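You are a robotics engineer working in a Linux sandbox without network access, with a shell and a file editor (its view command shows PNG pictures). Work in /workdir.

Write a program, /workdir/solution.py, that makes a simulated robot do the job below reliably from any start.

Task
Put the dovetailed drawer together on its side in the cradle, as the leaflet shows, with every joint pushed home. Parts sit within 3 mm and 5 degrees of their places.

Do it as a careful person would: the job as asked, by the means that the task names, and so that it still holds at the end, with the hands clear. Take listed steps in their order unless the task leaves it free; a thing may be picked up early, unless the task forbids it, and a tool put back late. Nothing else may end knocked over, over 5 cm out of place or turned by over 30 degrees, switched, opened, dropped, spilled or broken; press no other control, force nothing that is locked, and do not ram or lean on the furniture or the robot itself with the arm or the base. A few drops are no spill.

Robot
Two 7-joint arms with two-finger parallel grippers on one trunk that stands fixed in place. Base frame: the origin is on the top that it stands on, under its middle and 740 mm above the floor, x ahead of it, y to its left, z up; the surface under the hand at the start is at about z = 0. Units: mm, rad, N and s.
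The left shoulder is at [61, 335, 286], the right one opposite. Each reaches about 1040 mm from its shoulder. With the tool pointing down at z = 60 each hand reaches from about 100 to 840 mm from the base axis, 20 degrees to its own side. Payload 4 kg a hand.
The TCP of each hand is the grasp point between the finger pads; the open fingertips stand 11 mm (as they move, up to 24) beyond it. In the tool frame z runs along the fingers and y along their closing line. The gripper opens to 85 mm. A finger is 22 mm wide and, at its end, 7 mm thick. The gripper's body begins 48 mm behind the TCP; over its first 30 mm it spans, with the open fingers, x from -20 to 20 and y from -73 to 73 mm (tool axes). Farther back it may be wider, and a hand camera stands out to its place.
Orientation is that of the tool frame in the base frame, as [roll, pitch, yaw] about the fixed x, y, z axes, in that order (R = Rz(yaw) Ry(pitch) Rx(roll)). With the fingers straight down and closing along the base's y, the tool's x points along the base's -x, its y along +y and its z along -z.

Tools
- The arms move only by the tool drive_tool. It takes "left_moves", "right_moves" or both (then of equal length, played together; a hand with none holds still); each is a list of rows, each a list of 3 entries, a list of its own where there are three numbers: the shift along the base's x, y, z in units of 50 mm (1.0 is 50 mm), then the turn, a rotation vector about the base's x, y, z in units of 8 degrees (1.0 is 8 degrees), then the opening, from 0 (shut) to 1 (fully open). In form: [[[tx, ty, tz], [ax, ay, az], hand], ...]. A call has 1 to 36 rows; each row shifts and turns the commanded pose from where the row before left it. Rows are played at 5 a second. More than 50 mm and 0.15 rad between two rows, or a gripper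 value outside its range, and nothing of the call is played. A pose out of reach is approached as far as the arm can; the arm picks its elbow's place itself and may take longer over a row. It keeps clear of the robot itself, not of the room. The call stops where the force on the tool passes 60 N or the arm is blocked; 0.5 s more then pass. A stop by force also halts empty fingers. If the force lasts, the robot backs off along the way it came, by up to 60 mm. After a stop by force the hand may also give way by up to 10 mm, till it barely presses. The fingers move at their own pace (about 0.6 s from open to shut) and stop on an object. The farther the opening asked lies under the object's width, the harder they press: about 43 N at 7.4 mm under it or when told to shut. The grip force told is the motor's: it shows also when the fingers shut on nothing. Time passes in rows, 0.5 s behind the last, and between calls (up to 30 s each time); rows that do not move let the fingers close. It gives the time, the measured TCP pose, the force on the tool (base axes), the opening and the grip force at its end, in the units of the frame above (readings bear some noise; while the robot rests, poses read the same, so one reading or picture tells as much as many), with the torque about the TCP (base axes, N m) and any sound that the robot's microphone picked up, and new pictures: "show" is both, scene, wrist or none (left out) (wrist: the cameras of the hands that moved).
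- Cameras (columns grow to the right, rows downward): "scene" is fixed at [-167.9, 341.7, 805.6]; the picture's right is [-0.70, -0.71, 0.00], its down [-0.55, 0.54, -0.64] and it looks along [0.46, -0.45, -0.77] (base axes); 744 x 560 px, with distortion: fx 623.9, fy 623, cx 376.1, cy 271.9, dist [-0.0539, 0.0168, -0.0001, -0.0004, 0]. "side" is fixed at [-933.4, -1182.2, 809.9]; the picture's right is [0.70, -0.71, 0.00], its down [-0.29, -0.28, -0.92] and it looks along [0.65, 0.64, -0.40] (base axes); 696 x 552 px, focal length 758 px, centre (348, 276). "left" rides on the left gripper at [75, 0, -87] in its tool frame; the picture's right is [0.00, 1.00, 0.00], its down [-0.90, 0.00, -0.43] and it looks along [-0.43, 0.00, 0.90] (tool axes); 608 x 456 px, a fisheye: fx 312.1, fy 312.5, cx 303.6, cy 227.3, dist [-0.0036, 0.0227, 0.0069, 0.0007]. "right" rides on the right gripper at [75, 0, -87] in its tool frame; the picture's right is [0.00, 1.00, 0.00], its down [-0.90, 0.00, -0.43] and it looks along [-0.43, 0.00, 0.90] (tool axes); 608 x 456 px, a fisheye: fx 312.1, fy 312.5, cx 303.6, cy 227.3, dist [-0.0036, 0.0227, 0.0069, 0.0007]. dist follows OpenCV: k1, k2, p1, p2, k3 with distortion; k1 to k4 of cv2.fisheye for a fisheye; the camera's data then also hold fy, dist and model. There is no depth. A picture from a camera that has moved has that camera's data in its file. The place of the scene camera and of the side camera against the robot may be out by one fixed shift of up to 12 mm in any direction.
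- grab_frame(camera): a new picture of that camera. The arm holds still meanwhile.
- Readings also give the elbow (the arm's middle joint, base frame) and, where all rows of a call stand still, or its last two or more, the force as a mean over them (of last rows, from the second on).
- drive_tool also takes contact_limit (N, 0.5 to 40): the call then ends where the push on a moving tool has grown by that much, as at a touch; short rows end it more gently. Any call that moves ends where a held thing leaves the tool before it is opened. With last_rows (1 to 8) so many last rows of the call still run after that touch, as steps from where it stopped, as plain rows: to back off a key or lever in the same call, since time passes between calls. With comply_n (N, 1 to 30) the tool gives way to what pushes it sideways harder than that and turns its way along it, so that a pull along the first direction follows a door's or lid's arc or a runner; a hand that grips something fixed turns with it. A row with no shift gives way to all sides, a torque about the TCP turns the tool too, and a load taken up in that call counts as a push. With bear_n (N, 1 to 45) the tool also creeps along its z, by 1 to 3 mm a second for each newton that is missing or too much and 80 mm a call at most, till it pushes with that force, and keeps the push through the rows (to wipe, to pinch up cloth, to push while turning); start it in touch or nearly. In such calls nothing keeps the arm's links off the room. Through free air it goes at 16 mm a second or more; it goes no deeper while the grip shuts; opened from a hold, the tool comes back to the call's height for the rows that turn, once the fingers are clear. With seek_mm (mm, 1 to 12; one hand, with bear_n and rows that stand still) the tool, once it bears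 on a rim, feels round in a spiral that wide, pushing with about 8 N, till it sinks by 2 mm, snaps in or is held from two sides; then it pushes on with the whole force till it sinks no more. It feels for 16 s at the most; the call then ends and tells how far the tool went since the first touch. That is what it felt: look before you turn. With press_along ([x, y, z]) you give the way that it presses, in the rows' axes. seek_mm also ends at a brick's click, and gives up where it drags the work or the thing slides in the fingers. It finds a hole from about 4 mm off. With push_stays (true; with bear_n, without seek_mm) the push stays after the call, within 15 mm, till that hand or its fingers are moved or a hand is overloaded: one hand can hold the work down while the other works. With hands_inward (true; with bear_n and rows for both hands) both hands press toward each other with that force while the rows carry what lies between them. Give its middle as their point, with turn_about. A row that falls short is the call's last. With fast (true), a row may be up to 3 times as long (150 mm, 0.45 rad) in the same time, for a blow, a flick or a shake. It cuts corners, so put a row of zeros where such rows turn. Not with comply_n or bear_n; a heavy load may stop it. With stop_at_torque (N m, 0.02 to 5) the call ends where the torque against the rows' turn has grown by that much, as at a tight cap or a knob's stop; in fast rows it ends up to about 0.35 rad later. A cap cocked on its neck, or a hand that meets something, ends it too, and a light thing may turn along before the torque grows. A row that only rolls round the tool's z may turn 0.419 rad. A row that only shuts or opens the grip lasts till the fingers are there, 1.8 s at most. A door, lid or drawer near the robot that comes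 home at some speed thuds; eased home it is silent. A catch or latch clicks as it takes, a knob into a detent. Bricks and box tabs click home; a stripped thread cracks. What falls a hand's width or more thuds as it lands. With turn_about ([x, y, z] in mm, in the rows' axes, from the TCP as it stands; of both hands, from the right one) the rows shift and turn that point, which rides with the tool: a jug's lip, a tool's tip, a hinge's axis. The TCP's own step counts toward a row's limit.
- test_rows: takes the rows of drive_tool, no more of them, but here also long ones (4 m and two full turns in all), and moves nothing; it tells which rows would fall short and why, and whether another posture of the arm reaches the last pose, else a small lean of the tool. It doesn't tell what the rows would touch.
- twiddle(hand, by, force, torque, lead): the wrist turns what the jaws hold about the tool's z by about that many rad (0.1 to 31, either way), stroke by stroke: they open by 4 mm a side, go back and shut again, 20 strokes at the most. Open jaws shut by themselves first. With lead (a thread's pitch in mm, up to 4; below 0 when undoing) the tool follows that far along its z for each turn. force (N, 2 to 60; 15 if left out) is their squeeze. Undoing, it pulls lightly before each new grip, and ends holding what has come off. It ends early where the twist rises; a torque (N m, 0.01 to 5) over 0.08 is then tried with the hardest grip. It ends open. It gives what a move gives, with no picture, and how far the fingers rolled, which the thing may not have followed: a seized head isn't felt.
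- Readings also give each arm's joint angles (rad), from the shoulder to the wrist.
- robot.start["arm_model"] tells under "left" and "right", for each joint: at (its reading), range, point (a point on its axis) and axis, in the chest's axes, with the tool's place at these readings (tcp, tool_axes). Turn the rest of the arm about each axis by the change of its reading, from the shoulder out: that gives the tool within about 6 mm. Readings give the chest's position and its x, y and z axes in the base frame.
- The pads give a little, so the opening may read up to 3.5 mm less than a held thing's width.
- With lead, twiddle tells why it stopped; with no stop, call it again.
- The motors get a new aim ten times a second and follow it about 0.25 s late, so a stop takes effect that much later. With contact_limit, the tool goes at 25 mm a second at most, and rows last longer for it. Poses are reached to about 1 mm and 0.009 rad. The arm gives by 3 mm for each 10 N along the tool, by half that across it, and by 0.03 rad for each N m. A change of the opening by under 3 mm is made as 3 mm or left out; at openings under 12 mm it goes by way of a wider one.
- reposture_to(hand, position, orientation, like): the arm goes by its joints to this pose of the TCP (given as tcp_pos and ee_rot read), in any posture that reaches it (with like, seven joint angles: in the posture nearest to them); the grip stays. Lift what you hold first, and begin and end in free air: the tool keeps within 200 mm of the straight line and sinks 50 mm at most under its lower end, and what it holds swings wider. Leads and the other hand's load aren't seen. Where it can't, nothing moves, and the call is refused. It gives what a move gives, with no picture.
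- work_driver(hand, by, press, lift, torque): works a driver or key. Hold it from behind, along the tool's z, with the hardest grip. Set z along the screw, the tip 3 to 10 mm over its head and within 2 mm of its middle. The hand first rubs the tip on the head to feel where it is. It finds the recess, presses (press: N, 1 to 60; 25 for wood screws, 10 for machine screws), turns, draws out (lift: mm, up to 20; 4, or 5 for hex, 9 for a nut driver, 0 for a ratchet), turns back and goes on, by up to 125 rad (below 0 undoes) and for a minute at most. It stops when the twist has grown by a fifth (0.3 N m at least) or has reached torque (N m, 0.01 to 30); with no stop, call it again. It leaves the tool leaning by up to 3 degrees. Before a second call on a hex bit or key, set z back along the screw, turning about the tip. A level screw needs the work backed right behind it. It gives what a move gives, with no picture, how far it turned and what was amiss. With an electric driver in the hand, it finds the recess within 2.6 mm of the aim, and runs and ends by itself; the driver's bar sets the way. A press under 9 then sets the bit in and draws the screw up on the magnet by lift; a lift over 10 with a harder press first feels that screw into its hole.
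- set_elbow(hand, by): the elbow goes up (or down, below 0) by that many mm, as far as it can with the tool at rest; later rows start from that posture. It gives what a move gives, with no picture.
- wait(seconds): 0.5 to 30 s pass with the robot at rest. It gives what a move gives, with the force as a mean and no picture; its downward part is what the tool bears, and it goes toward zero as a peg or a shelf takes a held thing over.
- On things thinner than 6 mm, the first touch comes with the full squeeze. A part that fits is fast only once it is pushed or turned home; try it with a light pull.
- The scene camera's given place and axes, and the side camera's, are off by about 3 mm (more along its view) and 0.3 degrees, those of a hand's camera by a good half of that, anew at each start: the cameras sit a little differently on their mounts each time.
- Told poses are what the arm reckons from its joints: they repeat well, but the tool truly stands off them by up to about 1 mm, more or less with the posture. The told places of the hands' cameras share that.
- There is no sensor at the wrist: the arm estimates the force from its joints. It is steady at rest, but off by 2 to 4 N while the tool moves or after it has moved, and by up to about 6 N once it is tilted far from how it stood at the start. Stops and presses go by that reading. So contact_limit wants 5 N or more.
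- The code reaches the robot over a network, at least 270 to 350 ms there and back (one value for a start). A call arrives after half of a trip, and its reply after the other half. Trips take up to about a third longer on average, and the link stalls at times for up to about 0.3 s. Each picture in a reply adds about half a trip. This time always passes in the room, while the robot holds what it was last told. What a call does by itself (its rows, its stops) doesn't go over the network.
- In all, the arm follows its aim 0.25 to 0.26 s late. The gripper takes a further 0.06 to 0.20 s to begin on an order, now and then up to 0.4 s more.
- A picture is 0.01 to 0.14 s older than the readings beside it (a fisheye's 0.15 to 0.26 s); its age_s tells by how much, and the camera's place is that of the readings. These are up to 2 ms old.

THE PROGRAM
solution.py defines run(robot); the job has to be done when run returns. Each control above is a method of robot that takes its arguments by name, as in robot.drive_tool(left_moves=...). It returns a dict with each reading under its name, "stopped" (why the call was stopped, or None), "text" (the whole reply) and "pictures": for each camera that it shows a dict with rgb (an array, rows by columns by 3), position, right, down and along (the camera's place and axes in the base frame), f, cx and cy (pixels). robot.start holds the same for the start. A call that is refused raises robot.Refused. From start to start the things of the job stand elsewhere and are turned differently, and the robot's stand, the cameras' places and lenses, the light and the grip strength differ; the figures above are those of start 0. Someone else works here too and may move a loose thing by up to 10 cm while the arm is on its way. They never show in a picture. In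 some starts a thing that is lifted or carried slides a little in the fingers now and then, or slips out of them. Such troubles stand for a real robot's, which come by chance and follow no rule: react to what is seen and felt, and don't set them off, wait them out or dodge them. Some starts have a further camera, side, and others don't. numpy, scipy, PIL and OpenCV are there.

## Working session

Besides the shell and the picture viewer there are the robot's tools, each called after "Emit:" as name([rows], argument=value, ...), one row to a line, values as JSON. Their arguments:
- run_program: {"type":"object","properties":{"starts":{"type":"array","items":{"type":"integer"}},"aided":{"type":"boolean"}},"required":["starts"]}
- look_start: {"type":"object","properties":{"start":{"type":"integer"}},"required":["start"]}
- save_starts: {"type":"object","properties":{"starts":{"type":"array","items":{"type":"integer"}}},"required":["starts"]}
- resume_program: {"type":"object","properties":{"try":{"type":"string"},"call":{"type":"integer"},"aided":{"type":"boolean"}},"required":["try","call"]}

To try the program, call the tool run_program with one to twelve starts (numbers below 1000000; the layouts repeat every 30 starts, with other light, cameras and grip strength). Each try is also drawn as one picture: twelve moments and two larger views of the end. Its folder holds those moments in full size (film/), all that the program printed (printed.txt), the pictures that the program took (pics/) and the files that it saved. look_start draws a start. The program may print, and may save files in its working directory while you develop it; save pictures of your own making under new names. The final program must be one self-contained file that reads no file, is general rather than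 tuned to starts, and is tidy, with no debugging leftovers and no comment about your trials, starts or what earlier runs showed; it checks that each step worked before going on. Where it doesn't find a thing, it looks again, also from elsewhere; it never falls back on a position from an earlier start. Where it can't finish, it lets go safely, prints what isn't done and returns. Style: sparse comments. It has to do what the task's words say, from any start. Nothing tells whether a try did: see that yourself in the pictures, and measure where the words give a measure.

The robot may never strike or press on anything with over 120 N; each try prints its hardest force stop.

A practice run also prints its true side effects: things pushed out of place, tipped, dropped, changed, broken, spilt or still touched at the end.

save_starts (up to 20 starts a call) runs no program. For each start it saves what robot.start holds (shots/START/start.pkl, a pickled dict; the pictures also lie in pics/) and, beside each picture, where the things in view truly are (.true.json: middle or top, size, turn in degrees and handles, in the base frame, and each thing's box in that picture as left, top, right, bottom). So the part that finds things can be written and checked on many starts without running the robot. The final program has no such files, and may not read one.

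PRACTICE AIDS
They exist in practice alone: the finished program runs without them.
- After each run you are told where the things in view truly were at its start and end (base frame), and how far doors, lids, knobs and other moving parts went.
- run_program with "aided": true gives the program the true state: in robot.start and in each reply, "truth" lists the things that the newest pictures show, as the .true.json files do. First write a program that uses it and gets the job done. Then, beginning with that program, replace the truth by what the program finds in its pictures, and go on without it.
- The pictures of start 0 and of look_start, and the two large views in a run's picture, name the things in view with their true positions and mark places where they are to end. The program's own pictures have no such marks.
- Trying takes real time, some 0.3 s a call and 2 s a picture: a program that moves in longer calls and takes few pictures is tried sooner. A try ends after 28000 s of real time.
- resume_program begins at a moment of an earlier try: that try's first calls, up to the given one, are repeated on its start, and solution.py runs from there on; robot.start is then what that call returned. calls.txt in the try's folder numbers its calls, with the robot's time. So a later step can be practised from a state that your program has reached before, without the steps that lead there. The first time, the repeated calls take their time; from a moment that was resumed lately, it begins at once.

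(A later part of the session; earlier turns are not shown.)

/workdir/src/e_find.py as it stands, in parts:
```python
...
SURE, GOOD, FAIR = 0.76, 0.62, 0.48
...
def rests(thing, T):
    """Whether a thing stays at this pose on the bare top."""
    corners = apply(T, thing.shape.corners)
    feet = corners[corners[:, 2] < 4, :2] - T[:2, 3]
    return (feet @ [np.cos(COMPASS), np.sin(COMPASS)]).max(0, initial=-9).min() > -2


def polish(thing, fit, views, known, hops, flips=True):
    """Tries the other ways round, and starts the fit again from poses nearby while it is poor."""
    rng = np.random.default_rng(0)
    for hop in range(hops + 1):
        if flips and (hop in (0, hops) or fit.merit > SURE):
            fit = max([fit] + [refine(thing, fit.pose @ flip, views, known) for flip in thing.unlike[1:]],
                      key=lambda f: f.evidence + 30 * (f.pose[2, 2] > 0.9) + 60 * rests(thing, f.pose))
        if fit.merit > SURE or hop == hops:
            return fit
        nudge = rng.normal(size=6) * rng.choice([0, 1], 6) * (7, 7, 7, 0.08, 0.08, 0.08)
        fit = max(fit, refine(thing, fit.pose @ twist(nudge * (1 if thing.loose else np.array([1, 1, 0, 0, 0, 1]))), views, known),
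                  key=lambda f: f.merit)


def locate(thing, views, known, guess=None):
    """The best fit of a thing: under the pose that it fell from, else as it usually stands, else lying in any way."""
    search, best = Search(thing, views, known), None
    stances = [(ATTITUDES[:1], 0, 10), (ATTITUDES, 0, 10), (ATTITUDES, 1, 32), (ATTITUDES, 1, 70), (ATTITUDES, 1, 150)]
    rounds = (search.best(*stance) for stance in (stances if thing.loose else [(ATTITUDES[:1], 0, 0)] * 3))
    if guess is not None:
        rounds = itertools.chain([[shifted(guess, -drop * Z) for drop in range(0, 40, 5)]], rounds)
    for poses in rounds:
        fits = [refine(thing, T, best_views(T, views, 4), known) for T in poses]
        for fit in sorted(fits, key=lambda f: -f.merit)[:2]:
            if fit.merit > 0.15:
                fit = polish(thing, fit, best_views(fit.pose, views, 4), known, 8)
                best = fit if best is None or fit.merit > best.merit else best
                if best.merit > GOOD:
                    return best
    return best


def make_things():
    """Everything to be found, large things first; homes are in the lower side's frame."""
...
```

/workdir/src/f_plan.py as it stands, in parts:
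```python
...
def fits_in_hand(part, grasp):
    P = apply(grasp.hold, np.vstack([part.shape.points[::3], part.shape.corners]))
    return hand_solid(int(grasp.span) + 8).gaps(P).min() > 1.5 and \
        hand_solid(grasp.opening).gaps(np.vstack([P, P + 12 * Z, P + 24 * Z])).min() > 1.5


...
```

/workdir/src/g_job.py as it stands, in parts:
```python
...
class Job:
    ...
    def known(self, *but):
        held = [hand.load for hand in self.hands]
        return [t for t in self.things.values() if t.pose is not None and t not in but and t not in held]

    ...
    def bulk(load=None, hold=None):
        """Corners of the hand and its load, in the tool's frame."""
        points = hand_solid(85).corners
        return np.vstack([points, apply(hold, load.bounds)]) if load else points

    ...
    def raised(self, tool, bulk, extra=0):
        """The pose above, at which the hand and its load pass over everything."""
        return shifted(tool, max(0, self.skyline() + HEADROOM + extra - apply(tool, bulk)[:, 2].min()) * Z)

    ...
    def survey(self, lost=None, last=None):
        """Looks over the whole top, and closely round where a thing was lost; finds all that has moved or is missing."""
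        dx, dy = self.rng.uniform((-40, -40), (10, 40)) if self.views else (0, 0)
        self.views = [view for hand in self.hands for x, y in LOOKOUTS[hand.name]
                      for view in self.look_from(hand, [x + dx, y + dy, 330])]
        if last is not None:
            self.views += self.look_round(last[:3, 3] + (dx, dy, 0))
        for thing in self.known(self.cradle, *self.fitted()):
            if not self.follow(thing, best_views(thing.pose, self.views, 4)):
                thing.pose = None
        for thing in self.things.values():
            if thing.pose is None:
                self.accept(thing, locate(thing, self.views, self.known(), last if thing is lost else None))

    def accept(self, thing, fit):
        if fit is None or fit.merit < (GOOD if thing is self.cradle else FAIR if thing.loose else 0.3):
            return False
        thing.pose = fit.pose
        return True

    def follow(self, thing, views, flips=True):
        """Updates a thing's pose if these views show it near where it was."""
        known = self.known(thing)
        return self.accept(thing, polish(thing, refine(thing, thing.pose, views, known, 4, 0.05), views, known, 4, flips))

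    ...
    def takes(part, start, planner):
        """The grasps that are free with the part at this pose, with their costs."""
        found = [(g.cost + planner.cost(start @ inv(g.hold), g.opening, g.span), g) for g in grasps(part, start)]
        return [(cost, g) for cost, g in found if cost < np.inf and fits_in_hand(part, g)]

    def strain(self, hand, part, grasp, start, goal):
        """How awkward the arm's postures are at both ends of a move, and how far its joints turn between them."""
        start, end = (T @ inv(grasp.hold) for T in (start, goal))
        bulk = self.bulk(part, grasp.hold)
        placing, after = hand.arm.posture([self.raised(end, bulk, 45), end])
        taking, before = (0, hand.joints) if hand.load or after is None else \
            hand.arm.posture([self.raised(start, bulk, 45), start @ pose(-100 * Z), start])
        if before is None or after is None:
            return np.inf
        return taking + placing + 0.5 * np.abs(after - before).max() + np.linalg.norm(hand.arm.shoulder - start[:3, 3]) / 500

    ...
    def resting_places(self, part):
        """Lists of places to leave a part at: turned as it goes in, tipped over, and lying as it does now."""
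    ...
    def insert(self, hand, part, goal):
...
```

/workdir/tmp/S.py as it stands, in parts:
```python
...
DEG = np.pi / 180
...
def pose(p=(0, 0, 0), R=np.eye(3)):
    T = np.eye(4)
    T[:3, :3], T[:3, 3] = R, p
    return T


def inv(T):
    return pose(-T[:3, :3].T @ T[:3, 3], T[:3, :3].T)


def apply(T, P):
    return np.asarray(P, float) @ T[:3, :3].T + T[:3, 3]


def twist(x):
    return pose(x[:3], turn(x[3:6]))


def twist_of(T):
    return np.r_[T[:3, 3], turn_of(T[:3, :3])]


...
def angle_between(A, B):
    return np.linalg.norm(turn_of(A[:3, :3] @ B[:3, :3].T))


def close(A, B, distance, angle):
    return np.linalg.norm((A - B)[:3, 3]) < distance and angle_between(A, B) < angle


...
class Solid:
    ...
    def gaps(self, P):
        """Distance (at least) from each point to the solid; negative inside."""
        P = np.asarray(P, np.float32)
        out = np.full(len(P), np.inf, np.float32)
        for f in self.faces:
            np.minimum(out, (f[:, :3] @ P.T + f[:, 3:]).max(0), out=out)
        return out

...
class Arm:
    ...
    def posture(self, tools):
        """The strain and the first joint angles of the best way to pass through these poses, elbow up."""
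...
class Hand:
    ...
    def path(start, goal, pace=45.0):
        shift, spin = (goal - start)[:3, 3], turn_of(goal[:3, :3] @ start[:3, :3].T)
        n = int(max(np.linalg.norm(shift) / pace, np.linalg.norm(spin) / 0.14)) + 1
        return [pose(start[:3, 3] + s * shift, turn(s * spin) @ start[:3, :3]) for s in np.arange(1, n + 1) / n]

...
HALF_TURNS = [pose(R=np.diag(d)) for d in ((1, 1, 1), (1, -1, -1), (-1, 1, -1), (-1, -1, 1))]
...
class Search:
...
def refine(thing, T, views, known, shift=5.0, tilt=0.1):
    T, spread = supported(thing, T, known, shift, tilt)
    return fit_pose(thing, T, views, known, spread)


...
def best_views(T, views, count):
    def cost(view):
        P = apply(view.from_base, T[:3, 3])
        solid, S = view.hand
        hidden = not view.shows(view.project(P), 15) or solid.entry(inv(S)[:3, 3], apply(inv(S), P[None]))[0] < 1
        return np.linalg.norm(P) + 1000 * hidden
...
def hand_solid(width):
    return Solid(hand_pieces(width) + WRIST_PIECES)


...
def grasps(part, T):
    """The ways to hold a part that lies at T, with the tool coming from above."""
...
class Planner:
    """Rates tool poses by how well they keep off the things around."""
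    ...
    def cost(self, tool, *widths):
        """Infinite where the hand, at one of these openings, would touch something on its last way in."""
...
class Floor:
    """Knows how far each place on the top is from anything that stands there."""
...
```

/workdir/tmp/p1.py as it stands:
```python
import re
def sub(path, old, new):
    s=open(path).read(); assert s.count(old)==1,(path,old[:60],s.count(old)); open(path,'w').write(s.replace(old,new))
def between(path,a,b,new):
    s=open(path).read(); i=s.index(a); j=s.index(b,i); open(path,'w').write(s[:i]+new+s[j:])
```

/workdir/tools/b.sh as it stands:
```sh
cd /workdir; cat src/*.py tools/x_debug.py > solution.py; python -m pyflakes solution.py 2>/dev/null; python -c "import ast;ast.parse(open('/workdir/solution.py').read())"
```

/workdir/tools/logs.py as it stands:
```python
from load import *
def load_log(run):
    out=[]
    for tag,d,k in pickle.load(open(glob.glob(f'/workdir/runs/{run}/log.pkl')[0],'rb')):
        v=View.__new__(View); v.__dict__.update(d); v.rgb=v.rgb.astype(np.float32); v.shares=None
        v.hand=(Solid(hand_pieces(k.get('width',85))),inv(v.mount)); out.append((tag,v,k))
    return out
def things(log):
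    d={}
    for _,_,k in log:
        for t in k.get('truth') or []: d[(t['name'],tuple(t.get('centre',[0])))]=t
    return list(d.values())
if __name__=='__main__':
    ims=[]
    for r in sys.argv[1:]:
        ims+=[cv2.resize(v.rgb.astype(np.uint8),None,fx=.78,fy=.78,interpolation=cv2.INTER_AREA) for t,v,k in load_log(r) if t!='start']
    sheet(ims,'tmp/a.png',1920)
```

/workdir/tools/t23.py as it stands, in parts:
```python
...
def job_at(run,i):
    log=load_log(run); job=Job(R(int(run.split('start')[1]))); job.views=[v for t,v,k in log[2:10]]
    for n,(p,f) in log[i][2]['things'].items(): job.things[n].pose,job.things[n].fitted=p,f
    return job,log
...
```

View /workdir/tmp/a.png

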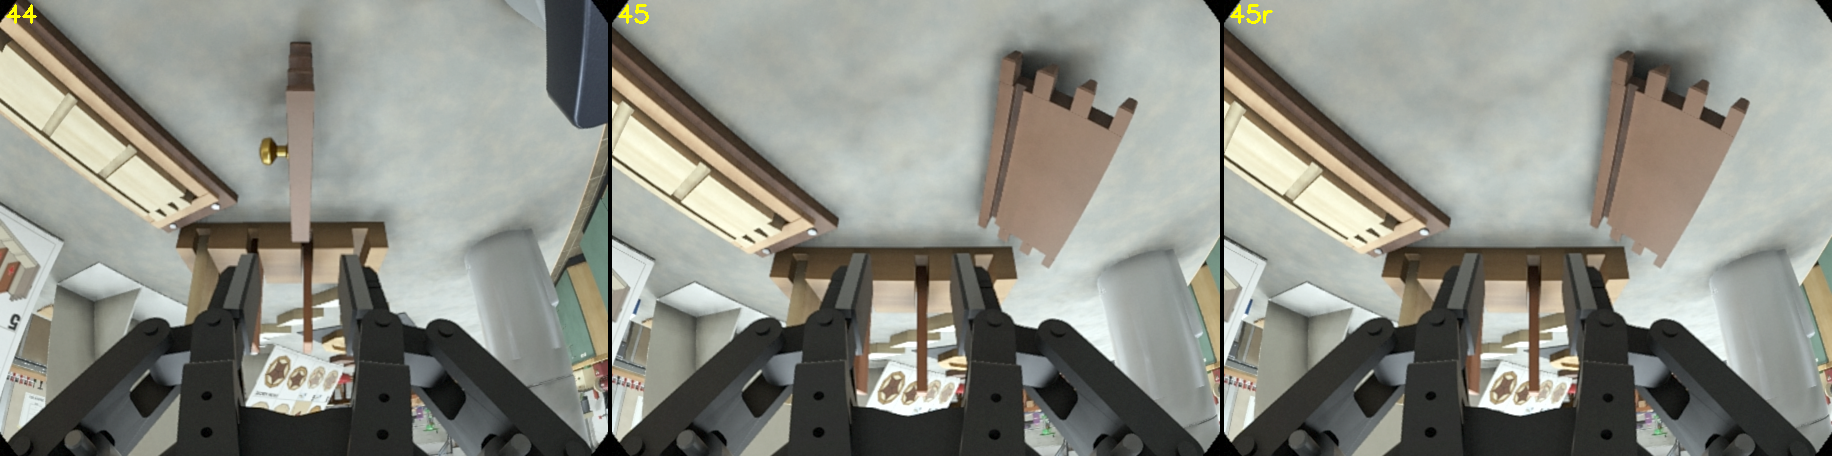

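```bash
cd /workdir && export OMP_NUM_THREADS=1 OPENBLAS_NUM_THREADS=1 && cat > tmp/p3.py <<'EOF'
import sys; sys.path.insert(0,'/workdir/tmp')
from p1 import *
sub('src/g_job.py','''        bulk = self.bulk(part, grasp.hold)
        placing, after''','''        bulk, approach = self.bulk(part, grasp.hold), start @ pose(-100 * Z)
        placing, after''')
sub('src/g_job.py','''hand.arm.posture([self.raised(start, bulk, 45), start @ pose(-100 * Z), start])''','''hand.arm.posture([self.raised(start, bulk, 45), self.raised(approach, self.bulk(), 45), approach, start])''')
EOF
python tmp/p3.py; bash tools/b.sh; cat > tools/t31.py <<'EOF'
from t23 import *
from collections import Counter
job,log=job_at('034_start174',26); part=job.things['front']; part.pose=twist(np.array([190.45,-135.28,59.17,2.219,2.220,-.005]))
planner=Planner(part,job.known(part)); takes=job.takes(part,part.pose,planner); st=job.resting_places(part)
print(len(takes),[len(s) for s in st])
for c,g in takes:
    T=part.pose@inv(g.hold); print('%.1f'%c,g.span,T[:3,3].round(),T[:3,2],T[:3,0],[ '%.1f'%h.arm.posture([job.raised(T,job.bulk(),45),T@pose(-100*Z),T])[0] for h in job.hands])
print(sorted({tuple(g[:2,3].round(-1)) for c,g in st[1]}))
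fl=Floor(job.views,job.known(part)); im=np.clip(fl.room*4,0,255).astype(np.uint8)[::-1,::-1]
cv2.imwrite('tmp/b.png',cv2.resize(im,None,fx=8,fy=8,interpolation=cv2.INTER_NEAREST))
for n,t in job.things.items(): print(n,t.pose[:3,3].round())
EOF
python tools/t31.py
```

```text
28 [36, 108, 36]
1.0 12.000000000000028 [ 190. -135.  109.] [-0.   -0.5  -0.86] [-0.    0.86 -0.5 ] ['0.1', 'inf']
1.0 12.000000000000028 [ 190. -135.  109.] [-0.   -0.5  -0.86] [ 0.   -0.86  0.5 ] ['0.9', 'inf']
0.6 12.000000000000028 [ 190. -135.  110.] [-0.   -0.26 -0.96] [-0.    0.96 -0.26] ['0.1', '0.5']
0.6 12.000000000000028 [ 190. -135.  110.] [-0.   -0.26 -0.96] [ 0.   -0.96  0.26] ['0.7', '0.1']
0.4 12.000000000000028 [ 190. -135.  109.] [-0. -0. -1.] [-0.  1. -0.] ['0.4', '1.4']
0.4 12.000000000000028 [ 190. -135.  109.] [-0. -0. -1.] [ 0. -1.  0.] ['0.4', '0.7']
0.6 12.000000000000028 [ 190. -135.  110.] [-0.    0.25 -0.97] [-0.    0.97  0.25] ['inf', 'inf']
0.6 12.000000000000028 [ 190. -135.  110.] [-0.    0.25 -0.97] [ 0.   -0.97 -0.25] ['inf', 'inf']
1.0 12.000000000000028 [ 190. -135.  109.] [-0.    0.5  -0.87] [-0.    0.87  0.5 ] ['inf', 'inf']
1.0 12.000000000000028 [ 190. -135.  109.] [-0.    0.5  -0.87] [ 0.   -0.87 -0.5 ] ['inf', 'inf']
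5.5 56.00000000000003 [ 190. -135.  103.] [ 0.87 -0.   -0.5 ] [-0.5  -0.   -0.87] ['inf', 'inf']
5.8 56.00000000000003 [ 190. -135.  103.] [ 0.87 -0.   -0.5 ] [0.5  0.   0.87] ['inf', 'inf']
4.5 56.00000000000003 [ 190. -135.  104.] [ 0.71 -0.   -0.71] [-0.71 -0.   -0.71] ['inf', 'inf']
4.9 56.00000000000003 [ 190. -135.  104.] [ 0.71 -0.   -0.71] [0.71 0.   0.71] ['inf', 'inf']
3.7 56.00000000000003 [ 190. -135.  106.] [ 0.5  -0.   -0.87] [-0.87 -0.   -0.5 ] ['inf', 'inf']
4.2 56.00000000000003 [ 190. -135.  106.] [ 0.5  -0.   -0.87] [0.87 0.   0.5 ] ['inf', 'inf']
3.3 56.00000000000003 [ 190. -135.  106.] [ 0.26 -0.   -0.97] [-0.97 -0.   -0.26] ['inf', '1.0']
3.9 56.00000000000003 [ 190. -135.  106.] [ 0.26 -0.   -0.97] [0.97 0.   0.26] ['inf', '1.0']
3.1 56.00000000000003 [ 190. -135.  105.] [-0. -0. -1.] [-1. -0.  0.] ['0.5', '0.7']
3.7 56.00000000000003 [ 190. -135.  105.] [-0. -0. -1.] [ 1.  0. -0.] ['0.5', '0.7']
3.3 56.00000000000003 [ 190. -135.  106.] [-0.26 -0.   -0.97] [-0.97  0.    0.26] ['0.3', '0.7']
3.9 56.00000000000003 [ 190. -135.  106.] [-0.26 -0.   -0.97] [ 0.97 -0.   -0.26] ['0.2', '0.7']
3.7 56.00000000000003 [ 190. -135.  106.] [-0.5  -0.   -0.87] [-0.87  0.    0.5 ] ['0.6', '0.8']
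4.2 56.00000000000003 [ 190. -135.  106.] [-0.5  -0.   -0.87] [ 0.87 -0.   -0.5 ] ['0.1', '0.7']
4.5 56.00000000000003 [ 190. -135.  104.] [-0.71 -0.   -0.71] [-0.71  0.    0.71] ['0.9', '0.8']
4.9 56.00000000000003 [ 190. -135.  104.] [-0.71 -0.   -0.71] [ 0.71 -0.   -0.71] ['0.1', '0.7']
5.5 56.00000000000003 [ 190. -135.  103.] [-0.87 -0.   -0.5 ] [-0.5   0.    0.87] ['1.0', '1.1']
6.0 56.00000000000003 [ 190. -135.  103.] [-0.87 -0.   -0.5 ] [ 0.5  -0.   -0.87] ['0.2', '1.1']
[(np.float64(170.0), np.float64(-160.0)), (np.float64(170.0), np.float64(-140.0)), (np.float64(170.0), np.float64(-110.0)), (np.float64(170.0), np.float64(-90.0)), (np.float64(170.0), np.float64(-60.0)), (np.float64(170.0), np.float64(60.0)), (np.float64(170.0), np.float64(80.0)), (np.float64(190.0), np.float64(-230.0)), (np.float64(190.0), np.float64(-210.0)), (np.float64(190.0), np.float64(-140.0)), (np.float64(190.0), np.float64(-60.0)), (np.float64(190.0), np.float64(10.0)), (np.float64(210.0), np.float64(-260.0)), (np.float64(210.0), np.float64(-230.0)), (np.float64(210.0), np.float64(-210.0)), (np.float64(210.0), np.float64(-180.0))]
cradle [320. -31.  16.]
slotted block [347. 216.  14.]
bottom [ 401. -195.   57.]
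panel block [ 402. -197.   15.]
first divider [322. 218.  60.]
second divider [372. 214.  60.]
upper side [ 435. -376.   19.]
back [422. 209.  67.]
front [ 190. -135.   59.]
board rest [ 371. -326.    6.]
```

View /workdir/tmp/b.png

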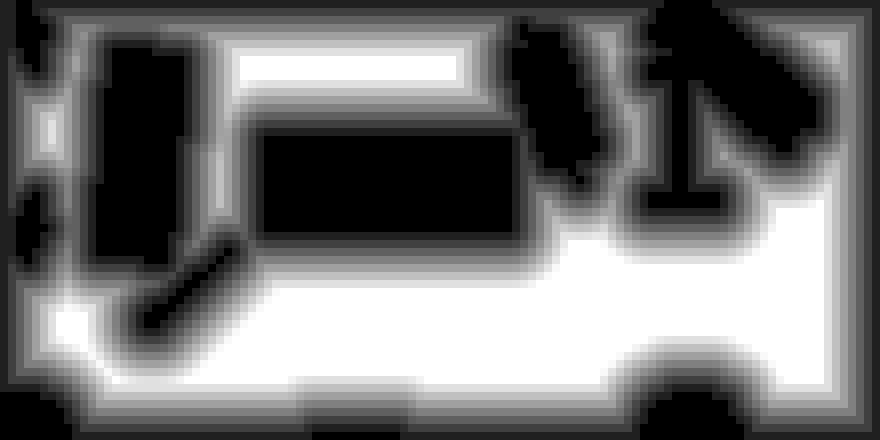

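```bash
cd /workdir && export OMP_NUM_THREADS=1 OPENBLAS_NUM_THREADS=1 && cat > tools/t31.py <<'EOF'
from t23 import *
job,log=job_at('034_start174',26); part=job.things['front']; part.pose=twist(np.array([190.45,-135.28,59.17,2.219,2.220,-.005]))
planner=Planner(part,job.known(part))
for g in grasps(part,part.pose):
    if g.span>20: continue
    T=part.pose@inv(g.hold); P = apply(g.hold, np.vstack([part.shape.points[::3], part.shape.corners]))
    a=hand_solid(int(g.span) + 8).gaps(P); b=hand_solid(g.opening).gaps(np.vstack([P, P + 12 * Z, P + 24 * Z]))
    print(T[:3,3].round(),T[:3,2],T[:3,0],'%.1f'%planner.cost(T,g.opening,g.span),a.min(),P[a.argmin()],b.min(),P[b.argmin()%len(P)])
EOF
python tools/t31.py
```

```text
[ 190. -135.  105.] [ 0.   -0.87 -0.5 ] [-0.    0.5  -0.87] 2.6 0.40639496 [  2.02  -6.   -31.16] 6.972891 [  2.02  -6.   -31.16]
[ 190. -135.  105.] [ 0.   -0.87 -0.5 ] [ 0.   -0.5   0.87] 2.6 0.40639496 [ -2.02   6.   -31.16] 6.972891 [ -2.02   6.   -31.16]
[ 190. -135.  107.] [ 0.   -0.71 -0.7 ] [-0.    0.7  -0.71] 1.7 0.9013958 [ 11.61  -6.   -27.99] 7.5538416 [ 11.61  -6.   -27.99]
[ 190. -135.  107.] [ 0.   -0.71 -0.7 ] [ 0.   -0.7   0.71] 1.7 0.9013958 [-11.61   6.   -27.99] 7.5538416 [-11.61   6.   -27.99]
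[ 190. -135.  109.] [-0.   -0.5  -0.86] [-0.    0.86 -0.5 ] 1.0 2.1424637 [ 16.03   6.   -20.03] 9.114401 [ 15.47  -6.   -19.71]
[ 190. -135.  109.] [-0.   -0.5  -0.86] [ 0.   -0.86  0.5 ] 1.0 2.1424637 [-16.03  -6.   -20.03] 9.114401 [-15.47   6.   -19.71]
[ 190. -135.  110.] [-0.   -0.26 -0.96] [-0.    0.96 -0.26] 0.6 3.4725304 [  9.34  -6.   -11.5 ] 10.571413 [  9.34  -6.   -11.5 ]
[ 190. -135.  110.] [-0.   -0.26 -0.96] [ 0.   -0.96  0.26] 0.6 3.4725304 [ -9.34   6.   -11.5 ] 10.571413 [ -9.34   6.   -11.5 ]
[ 190. -135.  109.] [-0. -0. -1.] [-0.  1. -0.] 0.4 4.0 [-5.65  6.    1.64] 10.8993 [-6.67 -6.   -9.71]
[ 190. -135.  109.] [-0. -0. -1.] [ 0. -1.  0.] 0.4 4.0 [ 5.65 -6.    1.64] 10.8993 [ 6.67  6.   -9.71]
[ 190. -135.  110.] [-0.    0.25 -0.97] [-0.    0.97  0.25] 0.6 3.4725304 [ -9.34  -6.   -11.5 ] 10.571413 [ -9.34  -6.   -11.5 ]
[ 190. -135.  110.] [-0.    0.25 -0.97] [ 0.   -0.97 -0.25] 0.6 3.4725304 [  9.34   6.   -11.5 ] 10.571413 [  9.34   6.   -11.5 ]
[ 190. -135.  109.] [-0.    0.5  -0.87] [-0.    0.87  0.5 ] 1.0 2.1424637 [-16.03   6.   -20.03] 9.121372 [-16.03   6.   -20.03]
[ 190. -135.  109.] [-0.    0.5  -0.87] [ 0.   -0.87 -0.5 ] 1.0 2.1424637 [ 16.03  -6.   -20.03] 9.121372 [ 16.03  -6.   -20.03]
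[ 190. -135.  107.] [-0.    0.7  -0.71] [-0.    0.71  0.7 ] 1.7 0.9013958 [-11.61  -6.   -27.99] 7.5538416 [-11.61  -6.   -27.99]
[ 190. -135.  107.] [-0.    0.7  -0.71] [ 0.   -0.71 -0.7 ] 1.7 0.9013958 [ 11.61   6.   -27.99] 7.5538416 [ 11.61   6.   -27.99]
[ 190. -135.  105.] [-0.    0.86 -0.5 ] [0.   0.5  0.86] 2.6 0.40639496 [ -2.02  -6.   -31.16] 6.972891 [ -2.02  -6.   -31.16]
[ 190. -135.  105.] [-0.    0.86 -0.5 ] [-0.   -0.5  -0.86] 2.6 0.40639496 [  2.02   6.   -31.16] 6.972891 [  2.02   6.   -31.16]
```

```bash
cd /workdir && export OMP_NUM_THREADS=1 OPENBLAS_NUM_THREADS=1 && sed -i 's/hand_solid(int(grasp.span) + 8).gaps(P)/hand_solid(int(grasp.span) + 12).gaps(P)/' src/f_plan.py && bash tools/b.sh && python tools/t23.py 034_start174 26 front "[190.45,-135.28,59.17,2219,2220,-5]"; ls runs | grep -E "start(24|54|84|114|144|174)$"; cat > tools/t32.py <<'EOF'
from t23 import *
for run in sys.argv[1:]:
    job,log=job_at(run,10); part=job.things['front']; known=job.known(part); print(run,twist_of(part.pose))
    for i in range(2,12):
        v=log[i][1]
        fs=[refine(part,part.pose@f,[v],known,1,.02) for f in (HALF_TURNS[0],HALF_TURNS[2])]
        eye=apply(inv(part.pose)@inv(v.from_base),[0,0,0])
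        print(i,eye.round(),['%.0f/%d'%(f.evidence,f.count) for f in fs], v in best_views(part.pose,job.views,4))
EOF
python tools/t32.py 034_start174
```

```text
   right span12 cost0.0 [ 190. -135.  107.] [ 0.   -0.71 -0.7 ] -> [ 190. -143.   28.] [ 0.35 -0.61 -0.71] up [1. 0. 0.] 8.0s
   right span12 cost0.0 [ 237. -223.   44.] [-0.35  0.61 -0.71] -> [204.  72. 105.] [-0.61  0.35 -0.71] up [0. 0. 1.] 1.8s
   left span12 cost0.0 [190.  80. 109.] [ 0.  0. -1.] -> [320.  59. 120.] [ 0. -0. -1.] up [ 0. -0.  1.] 0.1s
011_start54
025_start114
026_start114
027_start144
034_start174
034_start174 [218.91 166.5   27.78   1.72  -0.77   1.72]
2 [389. 263. 469.] ['43/106', '43/107'] False
3 [390.  96. 283.] ['141/328', '142/328'] True
4 [389. 243. 178.] ['158/398', '158/398'] True
5 [390. 443. 402.] ['33/93', '33/98'] False
6 [ 391. -175.  -22.] ['36/207', '54/219'] False
7 [390. -30. 142.] ['83/235', '96/254'] False
8 [390. 119.  38.] ['138/322', '138/322'] True
9 [ 390.   -8. -104.] ['198/434', '201/434'] True
10 [201.  -1. 125.] ['104/217', '105/217'] False
11 [166.  -1.  90.] ['81/207', '82/207'] False
```

```bash
cd /workdir && export OMP_NUM_THREADS=1 OPENBLAS_NUM_THREADS=1 && cat > tmp/p3.py <<'EOF'
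import sys; sys.path.insert(0,'/workdir/tmp')
from p1 import *
between('src/e_find.py','def polish(','def locate(','''def polish(thing, fit, views, known, hops, flips=True):
    """Tries the other ways round in all views, and starts the fit again from poses nearby while it is poor."""
    rng, near = np.random.default_rng(0), best_views(fit.pose, views, 4)
    for hop in range(hops + 1):
        if flips and thing.unlike[1:] and (hop in (0, hops) or fit.merit > SURE):
            ways = [refine(thing, fit.pose @ flip, views, known) for flip in thing.unlike]
            best = max(ways, key=lambda f: f.evidence + 30 * (f.pose[2, 2] > 0.9) + 60 * rests(thing, f.pose))
            fit = fit if best is ways[0] else refine(thing, best.pose, near, known)
        if fit.merit > SURE or hop == hops:
            return fit
        nudge = rng.normal(size=6) * rng.choice([0, 1], 6) * (7, 7, 7, 0.08, 0.08, 0.08)
        fit = max(fit, refine(thing, fit.pose @ twist(nudge * (1 if thing.loose else np.array([1, 1, 0, 0, 0, 1]))), near, known),
                  key=lambda f: f.merit)


''')
sub('src/e_find.py','fit = polish(thing, fit, best_views(fit.pose, views, 4), known, 8)','fit = polish(thing, fit, views, known, 8)')
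sub('src/g_job.py','if not self.follow(thing, best_views(thing.pose, self.views, 4)):','if not self.follow(thing, self.views):')
sub('src/g_job.py','''        return self.accept(thing, polish(thing, refine(thing, thing.pose, views, known, 4, 0.05), views, known, 4, flips))''',
'''        fit = refine(thing, thing.pose, best_views(thing.pose, views, 4), known, 4, 0.05)
        return self.accept(thing, polish(thing, fit, views, known, 4, flips))''')
EOF
python tmp/p3.py; bash tools/b.sh; cat > tools/t33.py <<'EOF'
# first survey offline against the poses that the run ended up using
from logs import *
from multiprocessing import Pool
def one(run):
    log=load_log(run); views=[v for t,v,k in log[2:10]]; th=make_things(); out=[]; t0=time.time(); old=log[10][2]['things']
    for n,t in th.items():
        f=locate(t,views,[k for k in th.values() if k.pose is not None])
        if f is None: out.append(n[:5]+' NONE'); continue
        if f.merit>(FAIR if t.loose or n=='cradle' else .3): t.pose=f.pose
        o=old[n][0]; d='' 
        if o is not None and len(t.unlike)>1 and not close(o,f.pose,5,.1): d='(%s d%.0f a%.0f)'%(n[:5],np.linalg.norm((o-f.pose)[:3,3]),angle_between(o,f.pose)/DEG)
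        out.append('%d'%(100*f.merit)+d)
    return run+' '+' '.join(out)+' %ds'%(time.time()-t0)
if __name__=='__main__':
    with Pool(2) as p:
        for r in p.imap(one,sys.argv[1:]): print(r,flush=True)
EOF
python tools/t33.py $(ls runs | grep -E "^(034|027)_")
```

```text
027_start121 84 73 78 81 82 82 88 81 86 83 18s
027_start126 82 73 72 86 84 79 83 76 79 83 19s
027_start128 83 68 75 85 83 79 92 84 81 81 18s
027_start133 78(cradl d63 a0) 65 72 88 85 82 91 80 77 84 30s
027_start144 81 72 72 88 81 77 91 80 83 86 24s
034_start151 86 73 79 84 82 81 87 79 85 83 19s
034_start153 77 68 63 66 75 74 87 68 79 board NONE 25s
034_start156 83 73 76 87 85 80 84 78 76 82 19s
034_start157 81 70 73 84 84 84 86 76 86 82 19s
034_start158 78 64 73 87 77 74 91 73 76 82 21s
034_start159 79 64 65 81 77 76 80 77 71 82 20s
034_start160 76 69 65 80 84 77 79 78 77 85 18s
034_start163 82 73 70 80 84 81 90 86 74 85 31s
034_start165 82 67 74 85 80 74 92 83 82 86 30s
034_start174 82 69 73 87 82 78 89 78 82(front d0 a180) 85 22s
```

```bash
cd /workdir && for r in runs/0{1,2,3}*; do [ -f $r/notes.txt ] || continue; f=$(grep -c FORCED $r/notes.txt); [ $f = 0 ] || continue; n=$(grep -c " grip " $r/notes.txt); s=$(grep "SETBACK.*slipped" $r/notes.txt | sed 's/.*SETBACK the //; s/ slipped.*//' | tr '\n' ','); b=$(grep -c " grip bottom" $r/notes.txt); [ $n -ge 3 ] && echo "$(basename $r) grips=$n bottom=$b $s"; done | awk '{print}' | column -c 200
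```

```text
bash: column: command not found
```

```bash
cd /workdir && for r in runs/0{1,2,3}*; do [ -f $r/notes.txt ] || continue; f=$(grep -c FORCED $r/notes.txt); [ $f = 0 ] || continue; n=$(grep -c " grip " $r/notes.txt); s=$(grep "SETBACK.*slipped" $r/notes.txt | sed 's/.*SETBACK the //; s/ slipped.*//' | tr '\n' ','); b=$(grep -c " grip bottom" $r/notes.txt); m=$(grep -c "moved=True" $r/notes.txt); [ $n -ge 3 ] && echo -n "$(basename $r | sed 's/_start/:/') g$n b$b m$m $s | "; done
```

```text
012:61 g4 b1 m0  | 013:61 g3 b1 m0  | 013:66 g5 b1 m0  | 013:69 g5 b1 m0  | 021:69 g4 b1 m0  | 022:101 g3 b1 m0  | 022:93 g6 b1 m3  | 022:97 g3 b1 m0  | 022:99 g5 b1 m3  | 025:101 g6 b1 m0  | 025:104 g7 b1 m0 front, | 025:92 g8 b2 m0 upper side, | 025:94 g11 b2 m1 upper side,front, | 025:95 g7 b2 m2 bottom, | 025:97 g6 b1 m0  | 026:103 g3 b0 m0  | 026:105 g11 b1 m0  | 026:120 g6 b1 m0  | 026:92 g8 b1 m1 upper side, | 026:94 g6 b1 m2  | 034:151 g9 b3 m5  | 034:153 g7 b2 m1  | 034:156 g6 b1 m0  | 034:157 g6 b1 m0  | 034:158 g9 b1 m4 front, | 034:159 g7 b2 m5  | 034:160 g6 b1 m0  | 034:165 g11 b1 m1  | 
```

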